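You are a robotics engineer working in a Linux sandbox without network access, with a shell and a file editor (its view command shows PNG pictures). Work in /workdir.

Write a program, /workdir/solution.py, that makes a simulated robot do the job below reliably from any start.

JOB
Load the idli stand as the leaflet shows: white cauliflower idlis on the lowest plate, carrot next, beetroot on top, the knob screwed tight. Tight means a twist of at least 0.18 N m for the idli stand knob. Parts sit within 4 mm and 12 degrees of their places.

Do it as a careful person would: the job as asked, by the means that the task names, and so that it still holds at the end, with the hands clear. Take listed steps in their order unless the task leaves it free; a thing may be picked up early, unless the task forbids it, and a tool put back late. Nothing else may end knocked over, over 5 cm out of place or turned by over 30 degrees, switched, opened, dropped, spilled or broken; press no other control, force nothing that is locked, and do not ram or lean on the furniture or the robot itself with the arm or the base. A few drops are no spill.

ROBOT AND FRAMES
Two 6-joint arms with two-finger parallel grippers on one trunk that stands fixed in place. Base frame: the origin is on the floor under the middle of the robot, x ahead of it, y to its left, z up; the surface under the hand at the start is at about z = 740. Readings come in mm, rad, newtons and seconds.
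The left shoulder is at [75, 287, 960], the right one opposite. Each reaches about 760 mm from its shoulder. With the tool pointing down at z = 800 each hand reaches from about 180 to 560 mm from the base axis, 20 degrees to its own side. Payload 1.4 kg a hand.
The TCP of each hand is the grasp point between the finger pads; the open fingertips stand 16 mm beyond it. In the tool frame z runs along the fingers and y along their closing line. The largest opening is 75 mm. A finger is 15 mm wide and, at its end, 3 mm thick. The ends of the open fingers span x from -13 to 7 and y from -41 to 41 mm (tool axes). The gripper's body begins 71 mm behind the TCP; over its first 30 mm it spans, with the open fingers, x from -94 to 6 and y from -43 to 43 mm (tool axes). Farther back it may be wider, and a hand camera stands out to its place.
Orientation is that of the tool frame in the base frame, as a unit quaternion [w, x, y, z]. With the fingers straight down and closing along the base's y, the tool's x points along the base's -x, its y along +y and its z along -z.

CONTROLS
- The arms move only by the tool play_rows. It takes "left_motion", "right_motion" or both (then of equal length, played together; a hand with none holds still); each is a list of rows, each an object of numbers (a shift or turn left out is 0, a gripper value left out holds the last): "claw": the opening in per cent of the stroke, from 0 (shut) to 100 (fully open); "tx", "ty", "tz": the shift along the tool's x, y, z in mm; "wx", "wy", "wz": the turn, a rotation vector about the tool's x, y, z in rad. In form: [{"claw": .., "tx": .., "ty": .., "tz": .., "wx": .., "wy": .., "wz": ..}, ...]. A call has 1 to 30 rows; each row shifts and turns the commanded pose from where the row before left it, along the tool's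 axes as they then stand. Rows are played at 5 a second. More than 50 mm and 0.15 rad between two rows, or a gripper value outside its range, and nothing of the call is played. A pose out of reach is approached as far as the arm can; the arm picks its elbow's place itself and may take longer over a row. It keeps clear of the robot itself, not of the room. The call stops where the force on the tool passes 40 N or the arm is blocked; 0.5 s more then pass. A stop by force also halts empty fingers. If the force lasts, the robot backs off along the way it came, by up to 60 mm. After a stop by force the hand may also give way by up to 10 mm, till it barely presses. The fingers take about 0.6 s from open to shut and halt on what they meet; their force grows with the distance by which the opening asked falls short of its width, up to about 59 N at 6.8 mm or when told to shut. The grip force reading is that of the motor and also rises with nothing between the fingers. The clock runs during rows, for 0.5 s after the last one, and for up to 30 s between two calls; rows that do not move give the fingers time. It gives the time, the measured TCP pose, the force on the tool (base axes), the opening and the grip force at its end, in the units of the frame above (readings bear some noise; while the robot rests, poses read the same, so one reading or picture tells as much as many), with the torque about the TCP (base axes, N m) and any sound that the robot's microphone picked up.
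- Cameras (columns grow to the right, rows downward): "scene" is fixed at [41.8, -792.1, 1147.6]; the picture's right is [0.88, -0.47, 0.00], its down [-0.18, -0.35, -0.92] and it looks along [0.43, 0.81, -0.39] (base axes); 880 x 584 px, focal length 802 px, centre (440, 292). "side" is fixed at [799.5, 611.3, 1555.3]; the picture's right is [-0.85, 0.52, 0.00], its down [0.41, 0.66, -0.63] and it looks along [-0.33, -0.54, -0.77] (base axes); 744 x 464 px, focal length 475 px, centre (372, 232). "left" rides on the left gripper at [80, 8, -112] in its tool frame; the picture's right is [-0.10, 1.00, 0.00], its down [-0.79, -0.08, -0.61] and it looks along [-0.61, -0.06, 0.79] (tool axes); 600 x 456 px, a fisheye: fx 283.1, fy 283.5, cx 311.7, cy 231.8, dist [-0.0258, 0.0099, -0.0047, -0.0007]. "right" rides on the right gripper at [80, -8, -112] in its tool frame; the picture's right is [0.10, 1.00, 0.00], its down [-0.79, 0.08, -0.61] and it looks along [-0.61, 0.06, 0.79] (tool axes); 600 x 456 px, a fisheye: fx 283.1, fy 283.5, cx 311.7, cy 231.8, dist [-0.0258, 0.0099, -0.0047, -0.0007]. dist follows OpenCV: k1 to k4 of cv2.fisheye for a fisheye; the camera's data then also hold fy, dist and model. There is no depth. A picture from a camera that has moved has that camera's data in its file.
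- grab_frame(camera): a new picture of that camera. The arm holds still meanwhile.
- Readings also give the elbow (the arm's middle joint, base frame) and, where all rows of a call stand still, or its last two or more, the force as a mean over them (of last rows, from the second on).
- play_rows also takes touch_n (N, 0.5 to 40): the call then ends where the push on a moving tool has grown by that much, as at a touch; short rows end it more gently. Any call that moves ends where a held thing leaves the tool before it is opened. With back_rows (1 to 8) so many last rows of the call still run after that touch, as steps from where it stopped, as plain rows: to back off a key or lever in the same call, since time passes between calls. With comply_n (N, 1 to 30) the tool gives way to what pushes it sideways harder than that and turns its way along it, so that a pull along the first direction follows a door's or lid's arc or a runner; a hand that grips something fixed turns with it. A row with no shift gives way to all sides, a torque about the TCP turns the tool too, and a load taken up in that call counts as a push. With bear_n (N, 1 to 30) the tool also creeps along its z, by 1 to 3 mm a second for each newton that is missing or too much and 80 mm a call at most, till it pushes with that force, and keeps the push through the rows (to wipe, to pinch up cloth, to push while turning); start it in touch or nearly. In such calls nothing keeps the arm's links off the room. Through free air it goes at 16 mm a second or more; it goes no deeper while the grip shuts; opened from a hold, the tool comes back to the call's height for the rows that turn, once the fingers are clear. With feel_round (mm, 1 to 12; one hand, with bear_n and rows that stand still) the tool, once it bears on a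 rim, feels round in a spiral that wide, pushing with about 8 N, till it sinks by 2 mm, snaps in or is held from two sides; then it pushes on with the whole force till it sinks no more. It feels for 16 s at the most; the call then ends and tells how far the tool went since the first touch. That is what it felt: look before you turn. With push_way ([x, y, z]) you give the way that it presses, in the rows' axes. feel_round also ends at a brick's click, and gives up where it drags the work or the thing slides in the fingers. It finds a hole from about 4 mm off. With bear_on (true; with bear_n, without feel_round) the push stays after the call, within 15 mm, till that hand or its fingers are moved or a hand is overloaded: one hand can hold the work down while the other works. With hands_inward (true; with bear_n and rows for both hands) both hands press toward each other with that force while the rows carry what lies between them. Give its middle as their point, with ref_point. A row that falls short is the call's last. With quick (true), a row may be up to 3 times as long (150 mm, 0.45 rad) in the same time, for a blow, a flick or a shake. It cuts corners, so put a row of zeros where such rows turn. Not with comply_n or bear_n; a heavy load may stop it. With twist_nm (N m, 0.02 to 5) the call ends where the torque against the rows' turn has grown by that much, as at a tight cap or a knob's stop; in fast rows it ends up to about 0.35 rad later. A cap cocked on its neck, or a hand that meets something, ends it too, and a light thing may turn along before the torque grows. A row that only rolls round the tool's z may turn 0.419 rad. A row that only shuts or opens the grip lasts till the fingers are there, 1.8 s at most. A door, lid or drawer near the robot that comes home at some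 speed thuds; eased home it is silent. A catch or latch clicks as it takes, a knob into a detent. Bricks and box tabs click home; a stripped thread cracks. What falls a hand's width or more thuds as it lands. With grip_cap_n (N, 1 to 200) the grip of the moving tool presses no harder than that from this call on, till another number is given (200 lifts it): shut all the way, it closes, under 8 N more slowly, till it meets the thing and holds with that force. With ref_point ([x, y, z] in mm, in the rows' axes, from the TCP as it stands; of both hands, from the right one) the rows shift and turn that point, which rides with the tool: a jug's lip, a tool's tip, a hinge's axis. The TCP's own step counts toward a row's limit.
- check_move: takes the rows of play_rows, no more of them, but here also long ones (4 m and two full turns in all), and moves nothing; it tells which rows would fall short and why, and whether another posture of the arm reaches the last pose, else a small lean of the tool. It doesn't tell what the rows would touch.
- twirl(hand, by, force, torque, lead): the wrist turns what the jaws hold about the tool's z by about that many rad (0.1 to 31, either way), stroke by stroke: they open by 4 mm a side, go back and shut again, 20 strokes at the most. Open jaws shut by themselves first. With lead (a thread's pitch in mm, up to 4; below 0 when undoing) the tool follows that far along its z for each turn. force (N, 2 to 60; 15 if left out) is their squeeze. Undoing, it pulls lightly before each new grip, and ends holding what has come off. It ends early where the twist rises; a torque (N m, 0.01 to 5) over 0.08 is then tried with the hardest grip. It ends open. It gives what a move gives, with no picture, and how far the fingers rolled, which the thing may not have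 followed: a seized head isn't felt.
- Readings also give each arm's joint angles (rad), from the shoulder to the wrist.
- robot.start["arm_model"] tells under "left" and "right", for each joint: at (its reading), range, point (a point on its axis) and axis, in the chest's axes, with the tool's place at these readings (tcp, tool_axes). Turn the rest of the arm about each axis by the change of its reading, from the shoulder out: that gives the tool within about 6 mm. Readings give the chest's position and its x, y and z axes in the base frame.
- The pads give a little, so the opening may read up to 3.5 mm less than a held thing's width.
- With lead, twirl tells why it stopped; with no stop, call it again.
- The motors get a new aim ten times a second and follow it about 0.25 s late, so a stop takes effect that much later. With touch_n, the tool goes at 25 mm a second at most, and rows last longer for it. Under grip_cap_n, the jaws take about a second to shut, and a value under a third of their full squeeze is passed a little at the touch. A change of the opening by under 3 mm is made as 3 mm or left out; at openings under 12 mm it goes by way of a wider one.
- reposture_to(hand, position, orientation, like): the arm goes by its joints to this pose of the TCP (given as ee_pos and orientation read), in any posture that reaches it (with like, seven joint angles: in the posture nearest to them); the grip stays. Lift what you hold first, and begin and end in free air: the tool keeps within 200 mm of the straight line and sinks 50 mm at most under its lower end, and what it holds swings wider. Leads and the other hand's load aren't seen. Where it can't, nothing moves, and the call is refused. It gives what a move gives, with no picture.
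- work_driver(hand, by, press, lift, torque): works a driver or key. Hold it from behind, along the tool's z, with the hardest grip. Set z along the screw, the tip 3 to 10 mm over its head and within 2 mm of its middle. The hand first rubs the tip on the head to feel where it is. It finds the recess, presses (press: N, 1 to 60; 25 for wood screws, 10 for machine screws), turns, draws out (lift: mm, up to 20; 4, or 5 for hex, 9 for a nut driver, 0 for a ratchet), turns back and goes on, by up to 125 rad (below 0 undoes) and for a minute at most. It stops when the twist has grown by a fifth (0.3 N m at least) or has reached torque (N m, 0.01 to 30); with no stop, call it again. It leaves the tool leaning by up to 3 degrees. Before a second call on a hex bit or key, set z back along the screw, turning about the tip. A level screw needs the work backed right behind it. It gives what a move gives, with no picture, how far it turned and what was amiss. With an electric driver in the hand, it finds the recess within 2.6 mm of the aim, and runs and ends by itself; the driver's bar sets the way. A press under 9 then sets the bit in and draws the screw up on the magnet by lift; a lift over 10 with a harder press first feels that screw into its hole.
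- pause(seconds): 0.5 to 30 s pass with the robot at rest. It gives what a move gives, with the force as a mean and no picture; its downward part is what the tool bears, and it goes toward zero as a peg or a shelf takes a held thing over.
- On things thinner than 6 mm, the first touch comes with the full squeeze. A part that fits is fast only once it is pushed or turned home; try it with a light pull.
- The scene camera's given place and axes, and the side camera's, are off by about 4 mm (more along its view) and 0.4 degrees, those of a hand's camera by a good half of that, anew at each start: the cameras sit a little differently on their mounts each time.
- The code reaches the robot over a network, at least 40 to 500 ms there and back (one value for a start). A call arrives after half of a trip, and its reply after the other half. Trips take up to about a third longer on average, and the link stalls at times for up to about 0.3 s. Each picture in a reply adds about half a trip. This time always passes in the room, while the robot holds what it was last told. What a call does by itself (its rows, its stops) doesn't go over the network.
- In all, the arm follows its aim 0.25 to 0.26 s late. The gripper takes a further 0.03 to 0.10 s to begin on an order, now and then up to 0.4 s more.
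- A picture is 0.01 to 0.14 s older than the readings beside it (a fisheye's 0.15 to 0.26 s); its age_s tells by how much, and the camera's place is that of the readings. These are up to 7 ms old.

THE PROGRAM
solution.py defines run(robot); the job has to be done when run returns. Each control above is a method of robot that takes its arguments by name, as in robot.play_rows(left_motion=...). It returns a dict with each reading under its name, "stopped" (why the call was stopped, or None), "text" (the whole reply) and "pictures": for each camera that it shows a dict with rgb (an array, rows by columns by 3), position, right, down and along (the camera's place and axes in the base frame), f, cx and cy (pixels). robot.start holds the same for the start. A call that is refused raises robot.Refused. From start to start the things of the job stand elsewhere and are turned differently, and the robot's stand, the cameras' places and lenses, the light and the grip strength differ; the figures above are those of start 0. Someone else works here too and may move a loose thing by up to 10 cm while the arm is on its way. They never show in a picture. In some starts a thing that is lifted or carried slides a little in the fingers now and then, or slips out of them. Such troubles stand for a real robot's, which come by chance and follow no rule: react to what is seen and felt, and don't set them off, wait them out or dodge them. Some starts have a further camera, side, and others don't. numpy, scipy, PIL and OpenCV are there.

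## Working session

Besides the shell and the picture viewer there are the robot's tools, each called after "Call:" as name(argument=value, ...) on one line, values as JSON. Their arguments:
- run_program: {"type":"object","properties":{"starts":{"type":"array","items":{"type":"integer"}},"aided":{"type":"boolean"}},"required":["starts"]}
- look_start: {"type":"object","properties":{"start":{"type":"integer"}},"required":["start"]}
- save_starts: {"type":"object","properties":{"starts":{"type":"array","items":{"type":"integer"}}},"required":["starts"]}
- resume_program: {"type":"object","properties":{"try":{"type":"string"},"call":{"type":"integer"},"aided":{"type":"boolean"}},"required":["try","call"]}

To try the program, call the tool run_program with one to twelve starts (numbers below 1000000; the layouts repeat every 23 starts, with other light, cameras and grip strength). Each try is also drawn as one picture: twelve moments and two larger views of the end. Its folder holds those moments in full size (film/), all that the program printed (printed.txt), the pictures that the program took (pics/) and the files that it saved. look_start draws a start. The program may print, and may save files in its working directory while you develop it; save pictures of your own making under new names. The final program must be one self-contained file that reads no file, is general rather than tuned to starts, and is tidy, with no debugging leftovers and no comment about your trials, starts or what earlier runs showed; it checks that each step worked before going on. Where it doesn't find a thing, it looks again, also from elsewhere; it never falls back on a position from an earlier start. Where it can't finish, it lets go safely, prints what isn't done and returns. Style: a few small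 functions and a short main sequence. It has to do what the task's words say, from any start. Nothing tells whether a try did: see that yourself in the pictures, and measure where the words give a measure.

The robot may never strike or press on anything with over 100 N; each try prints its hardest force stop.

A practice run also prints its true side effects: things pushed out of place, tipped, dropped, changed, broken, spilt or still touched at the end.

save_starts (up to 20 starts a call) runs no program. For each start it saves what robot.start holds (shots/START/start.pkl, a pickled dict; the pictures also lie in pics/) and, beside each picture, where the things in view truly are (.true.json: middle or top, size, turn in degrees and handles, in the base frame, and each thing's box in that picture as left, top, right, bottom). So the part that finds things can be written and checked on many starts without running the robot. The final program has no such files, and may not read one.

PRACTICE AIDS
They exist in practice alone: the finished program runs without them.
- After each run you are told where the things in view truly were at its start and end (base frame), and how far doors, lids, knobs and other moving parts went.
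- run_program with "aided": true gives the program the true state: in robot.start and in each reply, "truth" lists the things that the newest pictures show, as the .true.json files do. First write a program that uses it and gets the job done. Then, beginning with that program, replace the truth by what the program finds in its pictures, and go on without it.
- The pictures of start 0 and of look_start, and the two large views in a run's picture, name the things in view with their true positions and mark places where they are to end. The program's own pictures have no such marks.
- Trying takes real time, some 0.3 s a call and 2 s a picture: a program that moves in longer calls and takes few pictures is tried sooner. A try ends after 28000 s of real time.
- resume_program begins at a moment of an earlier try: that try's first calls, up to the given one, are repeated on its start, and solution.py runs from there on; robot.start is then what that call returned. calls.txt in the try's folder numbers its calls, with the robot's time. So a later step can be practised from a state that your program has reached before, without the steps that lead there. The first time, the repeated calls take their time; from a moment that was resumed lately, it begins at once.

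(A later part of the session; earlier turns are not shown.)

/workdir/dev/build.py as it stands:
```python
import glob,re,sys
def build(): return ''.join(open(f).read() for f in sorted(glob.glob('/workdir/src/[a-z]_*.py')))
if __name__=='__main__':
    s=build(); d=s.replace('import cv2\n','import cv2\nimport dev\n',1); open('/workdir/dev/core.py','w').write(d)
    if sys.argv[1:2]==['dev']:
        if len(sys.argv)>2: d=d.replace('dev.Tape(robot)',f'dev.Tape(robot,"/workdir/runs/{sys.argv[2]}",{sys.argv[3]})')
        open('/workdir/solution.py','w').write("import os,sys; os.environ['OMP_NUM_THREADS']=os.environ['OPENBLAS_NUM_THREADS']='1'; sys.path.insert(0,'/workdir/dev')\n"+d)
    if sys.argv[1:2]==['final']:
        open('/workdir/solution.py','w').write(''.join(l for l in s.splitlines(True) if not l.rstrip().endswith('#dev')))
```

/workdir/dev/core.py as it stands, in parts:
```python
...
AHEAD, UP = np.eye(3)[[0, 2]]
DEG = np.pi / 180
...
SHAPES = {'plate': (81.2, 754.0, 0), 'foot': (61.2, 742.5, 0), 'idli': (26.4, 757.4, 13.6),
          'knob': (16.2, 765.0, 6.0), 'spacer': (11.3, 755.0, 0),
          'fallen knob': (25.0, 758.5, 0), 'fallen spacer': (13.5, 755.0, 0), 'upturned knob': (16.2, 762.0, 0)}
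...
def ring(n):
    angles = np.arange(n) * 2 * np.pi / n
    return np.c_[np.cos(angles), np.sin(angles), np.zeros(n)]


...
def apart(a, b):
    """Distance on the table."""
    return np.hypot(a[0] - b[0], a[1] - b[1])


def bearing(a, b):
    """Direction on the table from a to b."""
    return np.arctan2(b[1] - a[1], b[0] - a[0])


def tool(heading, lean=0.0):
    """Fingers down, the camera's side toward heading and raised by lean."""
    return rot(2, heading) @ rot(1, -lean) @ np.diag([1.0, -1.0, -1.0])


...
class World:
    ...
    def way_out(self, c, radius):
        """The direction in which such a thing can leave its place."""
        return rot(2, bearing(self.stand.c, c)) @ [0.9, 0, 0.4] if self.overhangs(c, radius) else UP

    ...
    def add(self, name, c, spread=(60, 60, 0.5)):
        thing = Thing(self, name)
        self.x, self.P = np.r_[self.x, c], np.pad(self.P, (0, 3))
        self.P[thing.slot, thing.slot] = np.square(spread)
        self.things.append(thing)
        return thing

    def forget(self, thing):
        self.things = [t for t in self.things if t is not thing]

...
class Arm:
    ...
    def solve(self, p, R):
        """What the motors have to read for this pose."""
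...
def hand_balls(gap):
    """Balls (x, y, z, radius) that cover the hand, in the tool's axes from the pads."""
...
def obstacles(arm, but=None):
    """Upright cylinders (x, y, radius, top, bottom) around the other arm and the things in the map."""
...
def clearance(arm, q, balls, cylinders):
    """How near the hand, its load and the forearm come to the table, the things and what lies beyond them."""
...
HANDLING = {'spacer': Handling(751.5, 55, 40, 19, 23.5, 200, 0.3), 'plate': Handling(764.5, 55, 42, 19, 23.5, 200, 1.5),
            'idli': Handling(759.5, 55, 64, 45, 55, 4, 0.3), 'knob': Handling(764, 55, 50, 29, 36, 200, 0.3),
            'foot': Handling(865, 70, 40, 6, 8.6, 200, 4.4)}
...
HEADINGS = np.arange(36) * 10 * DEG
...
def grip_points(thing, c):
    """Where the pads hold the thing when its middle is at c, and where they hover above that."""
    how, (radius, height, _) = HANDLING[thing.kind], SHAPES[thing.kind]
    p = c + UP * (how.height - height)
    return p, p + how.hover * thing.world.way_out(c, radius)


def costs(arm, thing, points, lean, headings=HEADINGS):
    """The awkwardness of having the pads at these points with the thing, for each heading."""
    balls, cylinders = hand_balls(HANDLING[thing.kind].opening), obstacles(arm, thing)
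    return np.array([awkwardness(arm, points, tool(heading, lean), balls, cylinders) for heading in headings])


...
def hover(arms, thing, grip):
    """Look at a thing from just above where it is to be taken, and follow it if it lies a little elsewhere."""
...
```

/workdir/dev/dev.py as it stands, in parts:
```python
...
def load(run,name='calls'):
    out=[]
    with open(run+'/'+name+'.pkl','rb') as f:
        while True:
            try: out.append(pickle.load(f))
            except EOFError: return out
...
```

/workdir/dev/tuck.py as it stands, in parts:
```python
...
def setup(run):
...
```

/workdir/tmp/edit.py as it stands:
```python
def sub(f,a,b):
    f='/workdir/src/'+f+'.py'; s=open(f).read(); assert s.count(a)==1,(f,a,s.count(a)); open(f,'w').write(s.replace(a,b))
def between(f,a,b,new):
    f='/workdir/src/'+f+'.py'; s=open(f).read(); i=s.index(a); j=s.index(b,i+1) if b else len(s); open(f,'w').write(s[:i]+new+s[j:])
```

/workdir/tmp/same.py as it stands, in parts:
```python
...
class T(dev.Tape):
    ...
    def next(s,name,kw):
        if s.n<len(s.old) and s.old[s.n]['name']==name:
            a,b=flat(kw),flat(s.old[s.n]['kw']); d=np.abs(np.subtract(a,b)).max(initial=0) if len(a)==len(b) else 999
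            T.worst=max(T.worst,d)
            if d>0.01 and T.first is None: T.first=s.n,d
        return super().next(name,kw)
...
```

```bash
cd /workdir && cat dev/tuck.py; sed -n 585,600p runs/022_start806/log.txt | cut -c1-260; grep -n 'TRUE' runs/022_start806/log.txt | tail -2 | cut -c1-900; ls runs/022_start806; ls dev
```

```text
"""tuck.py RUN: which places by the stand can be reached."""
import os; os.environ['OMP_NUM_THREADS']=os.environ['OPENBLAS_NUM_THREADS']='1'
import sys,pickle,time; sys.path.insert(0,'/workdir/dev')
import dev,core,fake; from core import *
def setup(run):
    M=pickle.load(open(run+'/map.pkl','rb')); e=pickle.load(open(run+'/calls.pkl','rb'))
    robot=fake.Fake(e['r']); dev.RB=robot; robot.t=0; dev.log=lambda *a:0
    W=World(); arms=[Arm(robot,n,W) for n in('left','right')]; robot.arms={a.name:a for a in arms}
    ne=M.get('errors',27); W.x[:ne]=M['x'][:ne]; W.x[ERRORS:ERRORS+ne]=M['x'][ne:2*ne]; W.bare=M['bare']
    for name,c,k in M['things']:
        t=W.add(name,c); t.sightings=k
        if k>1 and t.kind!='idli': W.bare[distances(c)<SHAPES[t.kind][0]+8]=2
        if k>2: W.extent=np.maximum(W.extent,OUTWARD@t.c+SHAPES[t.kind][0]+[25,90,90])
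    W.site=choose_site(arms); return W,arms
if __name__=='__main__':
  for run in sys.argv[1:]:
    W,arms=setup('/workdir/runs/'+run); print(run,W.site)
    for n in (1,3):
        W.things=[]; W.stand=W.add('plate',np.r_[W.site[:2],736+44*n]); W.stand.yaw=0; W.seat=750+44*n; W.filled=[0,1,2,3]
        for kind,rs in (('spacer',(75,83,92,100,112)),('knob',(83,95,110)),('white',(90,105))):
            for r in rs:
                row=''
                for b in range(0,360,30):
                    t=W.add(kind,np.r_[W.site[:2]+r*ring(12)[b//30,:2],SHAPES['idli' if kind=='white' else kind][1]])
                    hs=(b+np.r_[np.arange(-40,41,10),180+np.arange(-40,41,10),90,-90,65,-65,115,-115])*DEG
                    ok=[l for l in (0,-30,-48,20,30,36) if any(np.isfinite(costs(a,t,grip_points(t,t.c),l*DEG,hs)).any() for a in arms)]
                    row+='%4s'%(ok[0] if ok else '.'); W.forget(t)
                print(n,kind,r,row,flush=True)
 566  missing {'plate': 1}
 566   travel left [260. 160. 960.] margin 25 height 0 ends [159.14 65.97]
 568   look 164 left [257.6 161.7 962. ] ks 4 local [-0.1  0.1  0.  -0.7 -0.6  1.1]
 568  missing {'plate': 1}
 568   travel left [520. 300. 900.] margin 25 height 0 ends [63.62 161.81]
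 570   look 165 left [520.6 301.  902.6]  4 local [-0.   0.   0.  -0.1 -0.1  0.1]
 570  missing {'plate': 1}
 570   travel left [350. 120. 965.] margin 25 height 0 ends [162.43 98.89]
 572    pruned spacer [349.5 -56.7 755. ] 1 True
 572    pruned spacer [363.4  21.7 755. ] 1 True
 572   look 166 left [352.3 121.8 964.6] ksP 3 local [-0.3  0.1  0.1  0.6  2.3 -0.7]
 572 FOUND [[spacer [304.1  62.3 754.8] 89.67]]
 572  grip spacer [304.1  62.3 754.8] None inf
 572  grip spacer [304.1  62.3 754.8] None inf
 572  grip spacer [304.1  62.3 754.8] None inf
 572  grip spacer [304.1  62.3 754.8] None inf
calls.pkl
calls.txt
film
film.png
log.txt
looks.pkl
map.pkl
pics
printed.txt
solution.py
__pycache__
an1.py
an2.py
an3.py
ba1.py
ba2.py
build.py
core.py
dev.py
ends.py
fake.py
geo.py
kin.py
lay.py
lg.sh
lib0.py
pics.py
plot.py
pnp0.py
pp.py
replay.py
sheet.py
show.py
t_cal.py
t_ekf.py
t_kin.py
t_vis.py
tuck.py
vis.py
```

View /workdir/runs/022_start806/film.png

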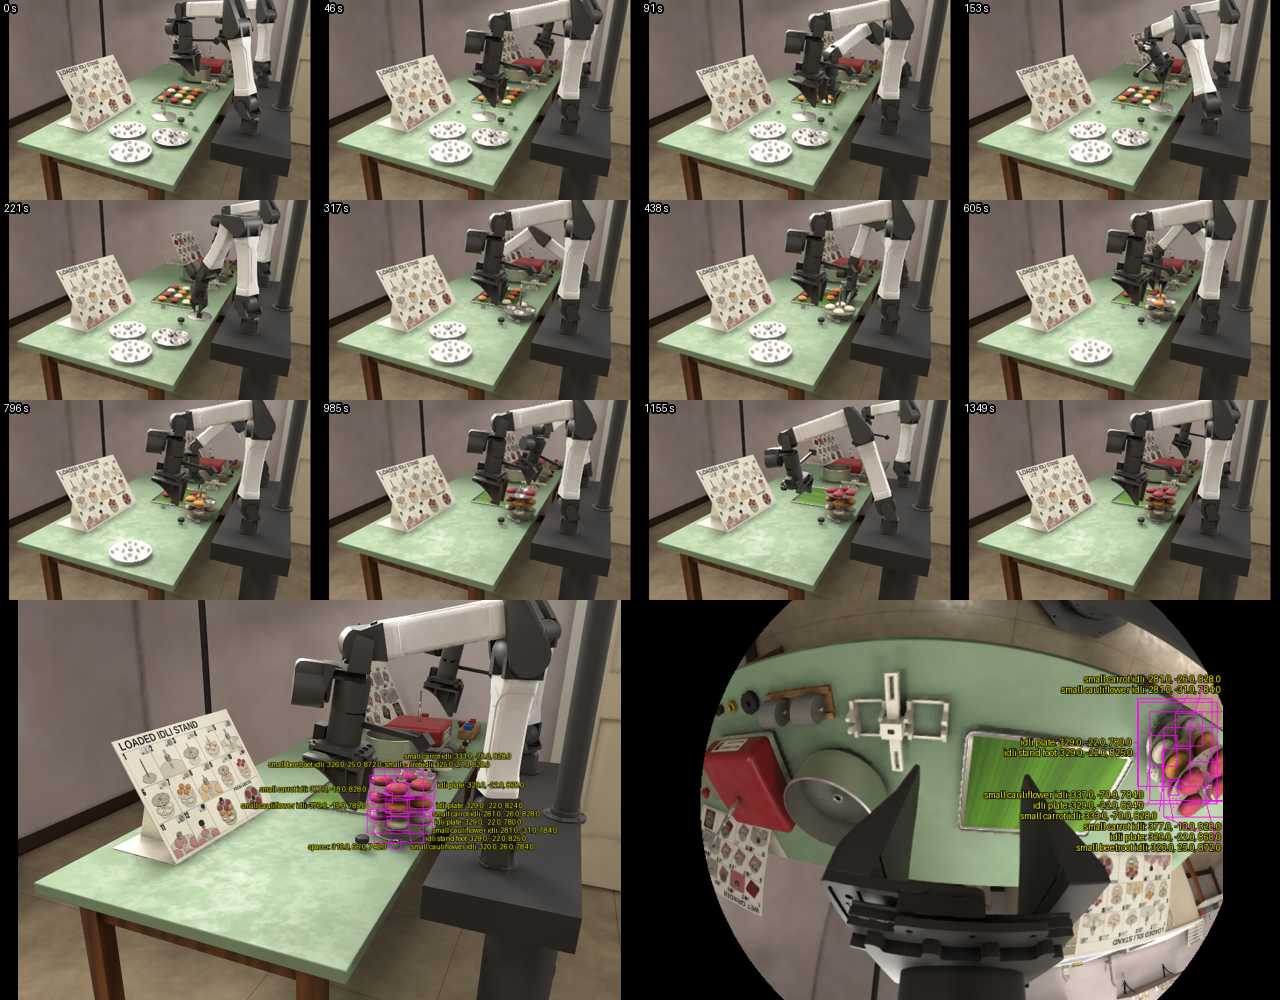

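```bash
cd /workdir && cat dev/dev.py | head -90; cat dev/replay.py; grep -n -i 'knob' runs/022_start806/log.txt | cut -c1-200 | tail -5
```

```text
import pickle,os,time,json,traceback,numpy as np,cv2
np.set_printoptions(precision=1,suppress=True,linewidth=220)
F=None; G=None; RB=None; SHOW=None
def fmt(a):
    if isinstance(a,(float,np.floating)): return '%.2f'%a
    if isinstance(a,(list,tuple)): return '['+' '.join(map(fmt,a))+']'
    return str(a)
def log(*a):
    s=f'{RB.n if RB else 0:4d} '+' '.join(map(fmt,a))
    if F: F.write(s+'\n'); F.flush()
    else: print(s)
def looked(arm,v):
    W=arm.world
    log('  look',W.looks,arm.name,arm.pose()[0],''.join(t.kind[0] if t.sightings>1 else t.kind[0].upper() for t,s in v.pairs),len(W.things),'local',W.x[arm.slot[6:12]]*1e3)
    if SHOW: SHOW(arm,v)
    if G:
        pickle.dump(dict(n=RB.n-1,arm=arm.name,t=v.t,R=v.R,gap=arm.gap,mount=arm.camera_on_hand(W.x[arm.slot]),hull=arm.held.hull() if arm.held else None,pose=arm.pose(),q=arm.q,e=W.x[:2*len(arm.slot)],play=arm.play,weight=arm.weight,hand=arm.mount,raw=[(s.name,s.kind,(s.c-s.t)@s.R,s.R.T@s.cov@s.R,s.quality,s.seen) for s in getattr(v,'raw',[])],
            things=[(t.name,t.kind,t.c,t.last_seen==W.looks,t.sightings) for t in W.things],stand=W.stand and W.stand.c,yaw=W.stand and W.stand.yaw,site=W.site,extent=W.extent),G); G.flush()
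def draw(v,W):
    m=v.lens['rgb'].copy()
    for t in W.things:
        if np.hypot(*(t.c-v.t)[:2])>3*(v.t[2]-740): continue
        cv2.polylines(m,[np.int32(v.project(v.outline(t.kind,t.c))*16)],True,(255,0,0) if t.last_seen==W.looks else (0,0,255),1,cv2.LINE_AA,4)
    return m
def light(r):
    r=dict(r)
    if 'pictures' in r: r['pictures']={c:dict(p,rgb=cv2.imencode('.png',p['rgb'])[1]) for c,p in r['pictures'].items()}
    return r
def load(run,name='calls'):
    out=[]
    with open(run+'/'+name+'.pkl','rb') as f:
        while True:
            try: out.append(pickle.load(f))
            except EOFError: return out
class End(BaseException): pass
class Tape:
    """Logs the robot's calls; can first replay the calls of an earlier run."""
    def __init__(s,robot,replay=None,upto=10**9,write=True):
        global F,G,RB; RB=s
        s.robot,s.n,s.old,s.upto,s.f=robot,0,load(replay) if replay else [],upto,None
        s.Refused=robot.Refused if robot else type('Refused',(Exception,),{})
        if write: F=open('log.txt','w'); s.f=open('calls.pkl','wb'); G=open('looks.pkl','wb')
        s.start=s.next('start',{})
    def next(s,name,kw):
        if s.n<len(s.old) and s.n<=s.upto:
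            e=s.old[s.n]
            if e['name']!=name: raise End(f'replay diverged at {s.n}: {name} for {e["name"]}')
            r=dict(e['r'])
            if 'pictures' in r: r['pictures']={c:dict(p,rgb=cv2.imdecode(p['rgb'],1)) for c,p in r['pictures'].items()}
        elif s.robot is None: raise End('end of tape')
        else:
            r=s.robot.start if name=='start' else getattr(s.robot,name)(**kw)
            e=dict(name=name,kw=kw,r=light(r),dir=os.getcwd(),k=s.n)
        if s.f: pickle.dump(e,s.f); s.f.flush()
        if r.get('stopped'): log('STOPPED',r['stopped'])
        ex=[l for l in r.get('text','').split('\n') if l and not l.startswith(('left_','right_','chest','t:')) and 'joints allow' not in l]
        if ex and name not in('start','grab_frame'): log('TEXT',name,ex)
        if r.get('truth'): s.truth=r['truth']['things'] if isinstance(r['truth'],dict) else r['truth']
        s.t=r.get('t',s.__dict__.get('t',0)); s.n+=1; return r
    def __getattr__(s,name):
        if name.startswith('_') or name=='truth': raise AttributeError(name)
        return lambda **kw:s.next(name,kw)
def things(): return getattr(RB,'__dict__',{}).get('truth') or []
def truth():
    if things(): log('TRUE',[(t['name'].replace('small ','').replace('idli','').strip()[:5],np.array(t['centre']),int(t['yaw']),int(t['tilt'])) for t in things()])
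def done(W):
    log('DONE',len(W.todo),'left; t',RB.t)
def keep(arms):
    W=arms[0].world
    log('MAP',[(t.name,t.c[:2],t.sightings) for t in W.things],'missing',dict(W.missing()))
    if F: pickle.dump(dict(errors=len(arms[0].slot),x=W.x,P=W.P,bare=W.bare,extent=W.extent,things=[(t.name,t.c,t.sightings) for t in W.things]),open('map.pkl','wb'))
import os; os.environ['OMP_NUM_THREADS']=os.environ['OPENBLAS_NUM_THREADS']='1'
import sys; sys.path.insert(0,'/workdir/dev')
import dev; from core import *; from sheet import sheet
def looks(run,upto=10**9):
    """Feed a run's readings and pictures to a fresh map, ignoring what the program did."""
    rb=dev.Tape(None,run,write=False); W=World(); A={n:Arm(rb,n,W) for n in('left','right')}
    while rb.n<min(len(rb.old),upto):
        e=rb.old[rb.n]
        if e['name']=='grab_frame' and e['kw']['camera'] in A: a=A[e['kw']['camera']]; yield rb.n,a,a.look(),W,rb
        else:
            r=rb.next(e['name'],{})
            if 'left_ee_pos' in r:
                for a in A.values(): a.note(r)
def ortho(v,c,half,step,R=np.eye(3)):
    a=np.arange(-half,half+1e-6,step); G=np.stack([*np.meshgrid(a,-a),np.zeros((len(a),)*2)],-1)@R.T+c
    return v.at(v.lens['rgb'],v.project(G))
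39:  37 MAP [[beetroot [ 430.3 -296.1] 9] [carrot [ 504.1 -295.6] 9] [white [ 503.7 -220.7] 9] [carrot [ 429.8 -221.3] 9] [white [ 429.6 -146.3] 10] [knob [376.1 104.3] 8] [spacer [367.2 -22.5] 8] [sp
```

```bash
cd /workdir && cat > tmp/block.py <<'E'
import sys; sys.path.insert(0,'/workdir/dev')
from tuck import *
run='/workdir/runs/022_start806'
W,arms=setup(run); L=dev.load(run,'looks')[-1]
print([(n,c,k) for n,_,c,_,k in L['things']],L['stand'],L['yaw'])
W.things=[]; W.x[:60]=L['e']; W.stand=W.add('plate',L['stand']); W.stand.yaw=L['yaw']; W.seat=882; W.filled=[0,1,2,3]
T={n:W.add(n,c) for n,_,c,_,k in L['things'] if n in('spacer','knob')}
t=T['spacer']
for label in ('with knob','without'):
    for l in (0,-15,-30,-40,-48,-55,-65,30,36):
        print(label,l,[(a.name,(HEADINGS[np.isfinite(costs(a,t,grip_points(t,t.c),l*DEG))]/DEG).round()) for a in arms])
    W.forget(T['knob'])
E
python3 tmp/block.py
```

```text
[('knob', array([374.5, 103.8, 765. ]), 62), ('spacer', array([304. ,  62.2, 754.8]), 13), ('plate', array([321.1, -25.8, 867.3]), 1)] [321.1 -25.8 867.3] -0.7527210453231385
with knob 0 [('left', array([], dtype=float64)), ('right', array([], dtype=float64))]
with knob -15 [('left', array([], dtype=float64)), ('right', array([], dtype=float64))]
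with knob -30 [('left', array([], dtype=float64)), ('right', array([], dtype=float64))]
with knob -40 [('left', array([], dtype=float64)), ('right', array([], dtype=float64))]
with knob -48 [('left', array([], dtype=float64)), ('right', array([], dtype=float64))]
with knob -55 [('left', array([], dtype=float64)), ('right', array([], dtype=float64))]
with knob -65 [('left', array([], dtype=float64)), ('right', array([], dtype=float64))]
with knob 30 [('left', array([], dtype=float64)), ('right', array([], dtype=float64))]
with knob 36 [('left', array([], dtype=float64)), ('right', array([], dtype=float64))]
without 0 [('left', array([], dtype=float64)), ('right', array([], dtype=float64))]
without -15 [('left', array([], dtype=float64)), ('right', array([], dtype=float64))]
without -30 [('left', array([], dtype=float64)), ('right', array([], dtype=float64))]
without -40 [('left', array([], dtype=float64)), ('right', array([], dtype=float64))]
without -48 [('left', array([], dtype=float64)), ('right', array([], dtype=float64))]
without -55 [('left', array([], dtype=float64)), ('right', array([], dtype=float64))]
without -65 [('left', array([], dtype=float64)), ('right', array([], dtype=float64))]
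without 30 [('left', array([], dtype=float64)), ('right', array([], dtype=float64))]
without 36 [('left', array([], dtype=float64)), ('right', array([], dtype=float64))]
```

```bash
cd /workdir && cat >> tmp/block.py <<'E'
a=arms[0]; balls=hand_balls(40); cyl=obstacles(a,t)
print(cyl, bearing(W.stand.c,t.c)/DEG, apart(W.stand.c,t.c))
for l in (-20,-30,-40,-48,-55,-65,20,30,36,45):
    row=[]
    for h in (range(60,150,10) if l<0 else range(220,320,10)):
        R=tool(h*DEG,l*DEG); qs=[a.solve(p,R) for p in grip_points(t,t.c)]
        row.append('%3d:%5.2f/%4.0f,%4.0f'%(h,min(map(leeway,qs)),*[clearance(a,q,balls,cyl) for q in qs]))
    print(l,' '.join(row))
E
python3 tmp/block.py | tail -22
```

```text
without 36 [('left', array([], dtype=float64)), ('right', array([], dtype=float64))]
[[  60.  -300.    80.  1300.     0. ]
 [ 280.  -420.   110.  1300.   940. ]
 [ 321.1  -25.8   81.   860.3  772. ]
 [ 321.1  -25.8   62.   860.3    0. ]
 [ 321.1  -25.8   12.   881.3    0. ]
 [ 321.1  -25.8    6.5  911.     0. ]
 [ 321.1  -25.8   12.   882.     0. ]
 [ 369.5  -24.2   27.   882.3    0. ]
 [ 319.5   22.7   27.   882.3    0. ]
 [ 272.6  -27.4   27.   882.3    0. ]
 [ 322.6  -74.3   27.   882.3    0. ]] 100.9623026966035 89.66187499752313
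-20  60: 0.60/ -44,  -8  70: 0.73/ -42,  -8  80: 0.70/ -38,  -9  90: 0.67/ -38,  -4 100: 0.65/ -34,  -1 110: 0.63/ -38,  -4 120: 0.61/ -38,  -6 130: 0.60/ -41,  -9 140: 0.60/ -44,  -9
-30  60: 0.49/ -35,   5  70: 0.69/ -33,   4  80: 0.62/ -32,   7  90: 0.56/ -30,  12 100: 0.51/ -29,  17 110: 0.47/ -29,  13 120: 0.44/ -31,   9 130: 0.42/ -32,   7 140: 0.41/ -32,   2
-40  60: 0.35/ -31,  18  70: 0.58/ -25,  21  80: 0.57/ -21,  25  90: 0.47/ -17,  30 100: 0.39/ -12,  35 110: 0.32/ -15,  31 120: 0.27/ -21,  26 130: 0.24/ -21,  12 140: 0.23/ -25,  -6
-48  60: 0.22/ -19,  30  70: 0.48/ -14,  34  80: 0.54/ -10,  35  90: 0.41/  -8,  35 100: 0.30/  -2,  31 110: 0.21/  -7,  23 120: 0.15/ -10,  16 130: 0.11/ -13,   7 140: 0.10/ -18, -10
-55  60: 0.08/ -10,  16  70: 0.36/  -6,  16  80: 0.53/  -6,  16  90: 0.37/  -6,  16 100: 0.24/  -6,  15 110: 0.13/ -10,   4 120: 0.06/ -27,  -5 130: 0.01/ -34, -10 140:-0.00/ -33, -17
-65  60:-0.17/ -33, -11  70: 0.14/ -33, -11  80: 0.41/ -33, -11  90: 0.33/ -33, -11 100: 0.17/ -33, -11 110:-0.07/ -33, -28 120:-0.26/ -42, -39 130:-0.46/ -56, -46 140:-0.53/ -65, -48
20 220: 0.89/ -17,  28 230: 0.72/ -11,  35 240: 0.54/  -7,  37 250: 0.35/  -4,  36 260: 0.15/  -0,  33 270:-0.06/  -0,  31 280:-0.28/  -0,  30 290:-0.51/  -0,  30 300:-0.75/  -0,  22 310:-0.98/  -0,   8
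30 220: 0.85/ -12,  33 230: 0.82/  -9,  35 240: 0.63/  -7,  36 250: 0.43/  -4,  37 260: 0.21/  -0,  37 270:-0.01/   3,  37 280:-0.25/   4,  26 290:-0.49/   4,  17 300:-0.74/ -11,  11 310:-0.98/ -17,  -6
36 220: 0.78/  -9,  29 230: 0.88/  -9,  29 240: 0.69/  -7,  29 250: 0.48/  -4,  29 260: 0.25/  -0,  29 270: 0.01/   3,  29 280:-0.24/   7,  22 290:-0.49/   1,   1 300:-0.74/ -22,  -7 310:-0.99/ -37, -13
45 220: 0.66/ -10,  12 230: 0.82/ -10,  12 240: 0.78/ -10,  12 250: 0.55/ -10,  12 260: 0.30/ -10,  12 270: 0.03/ -10,  12 280:-0.24/ -10,  12 290:-0.50/ -11, -18 300:-0.75/ -36, -37 310:-0.99/ -53, -45
```

```bash
cd /workdir && cat > tmp/tuck2.py <<'E'
import sys; sys.path.insert(0,'/workdir/dev')
from tuck import *
run='/workdir/runs/022_start806'
W,arms=setup(run); print(W.site)
for off in (0,4):
  tot=0
  for n in (1,3):
    W.things=[]; W.stand=W.add('plate',np.r_[W.site[:2],736+44*n]); W.stand.yaw=0; W.seat=750+44*n; W.filled=[0,1,2,3]
    for kind,rs in (('spacer',(76,83,90,97)),):
        for r in rs:
            row=''
            for b in range(0,360,20):
                d=ring(18)[b//20]
                t=W.add(kind,np.r_[W.site[:2]+r*d[:2],755])
                hs=(b+np.r_[np.arange(-40,41,10),180+np.arange(-40,41,10),90,-90,70,-70,110,-110])*DEG
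                ok=next((l for l in (0,-15,-30,-40,-48,-55,30,36) if any(np.isfinite(costs(a,t,np.array(grip_points(t,t.c))+off*d,l*DEG,hs)).any() for a in arms)),'.')
                row+='%4s'%ok; tot+=ok!='.'; W.forget(t)
            print(off,n,kind,r,row,flush=True)
  print(tot)
E
time python3 tmp/tuck2.py
```

```text
[316. -24. 740.]
0 1 spacer 76    .   .   .   . -40 -40   .   .   .   .   .   .   . -40 -40   .   .   .
0 1 spacer 83    .   .  30 -40 -40 -40 -40   .   .   .   .   . -40 -40 -40 -40  30   .
0 1 spacer 90    .   . -40 -30 -30 -30 -40   .   .   .   .   . -40 -30 -30 -30 -40   .
0 1 spacer 97  -40   0   0   0   0   0   0   .   .   .   .   .   0   0   0   0   0   0
0 3 spacer 76    .   .   .   .   .   .   .   .   .   .   .   .   .   .   .   .   .   .
0 3 spacer 83    .   .  30  30  30  36   .   .   .   .   .   .   .  30  30  30  30   .
0 3 spacer 90    .   .  30  30  30  30   .   .   .   .   .   .  30  30  30  30  30   .
0 3 spacer 97    .  30  30 -48 -48 -48  30   .   .   .   .   .  30 -48 -48  30  30  30
66
4 1 spacer 76    .   .   . -40 -40 -40 -40   .   .   .   .   . -40 -40 -40 -40   .   .
4 1 spacer 83    .   . -40 -40 -40 -40 -40   .   .   .   .   . -40 -40 -40 -40  30   .
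4 1 spacer 90    .  30 -40 -30 -30 -30 -40   .   .   .   .   . -40 -30 -30 -30 -40  30
4 1 spacer 97    0   0   0   0   0   0   0   .   .   .   .   .   0   0   0   0   0   0
4 3 spacer 76    .   .   .   .  30   .   .   .   .   .   .   .   .  36  30   .   .   .
4 3 spacer 83    .   .  30  30  30  30   .   .   .   .   .   .  36  30  30  30  30   .
4 3 spacer 90    .  30  30 -48 -48 -48  30   .   .   .   .   .  30 -48 -48  30  30  30
4 3 spacer 97    .  30  30 -48 -48 -48  30   .   .   .   .   . -48 -48 -48 -48  30  30
79
real	1m9.231s
user	1m8.153s
sys	0m0.317s
```

```bash
cd /workdir && python3 - <<'E'
import sys; sys.path.insert(0,'tmp')
from edit import sub
sub('g_hold','''    """Where the pads hold the thing when its middle is at c, and where they hover above that."""
    how, (radius, height, _) = HANDLING[thing.kind], SHAPES[thing.kind]
    p = c + UP * (how.height - height)
    return p, p + how.hover * thing.world.way_out(c, radius)
''','''    """Where the pads hold the thing when its middle is at c (under the plates, off it), and where they hover."""
    how, (radius, height, _) = HANDLING[thing.kind], SHAPES[thing.kind]
    out = thing.world.way_out(c, radius)
    p = c + UP * (how.height - height) + out * [4, 4, 0]
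    return p, p + how.hover * out
''')
E
python3 dev/build.py dev && python3 tmp/block.py | sed -n 2,10p
```

```text
with knob 0 [('left', array([], dtype=float64)), ('right', array([], dtype=float64))]
with knob -15 [('left', array([], dtype=float64)), ('right', array([], dtype=float64))]
with knob -30 [('left', array([], dtype=float64)), ('right', array([], dtype=float64))]
with knob -40 [('left', array([], dtype=float64)), ('right', array([], dtype=float64))]
with knob -48 [('left', array([], dtype=float64)), ('right', array([], dtype=float64))]
with knob -55 [('left', array([], dtype=float64)), ('right', array([], dtype=float64))]
with knob -65 [('left', array([], dtype=float64)), ('right', array([], dtype=float64))]
with knob 30 [('left', array([260.])), ('right', array([], dtype=float64))]
with knob 36 [('left', array([260.])), ('right', array([], dtype=float64))]
```

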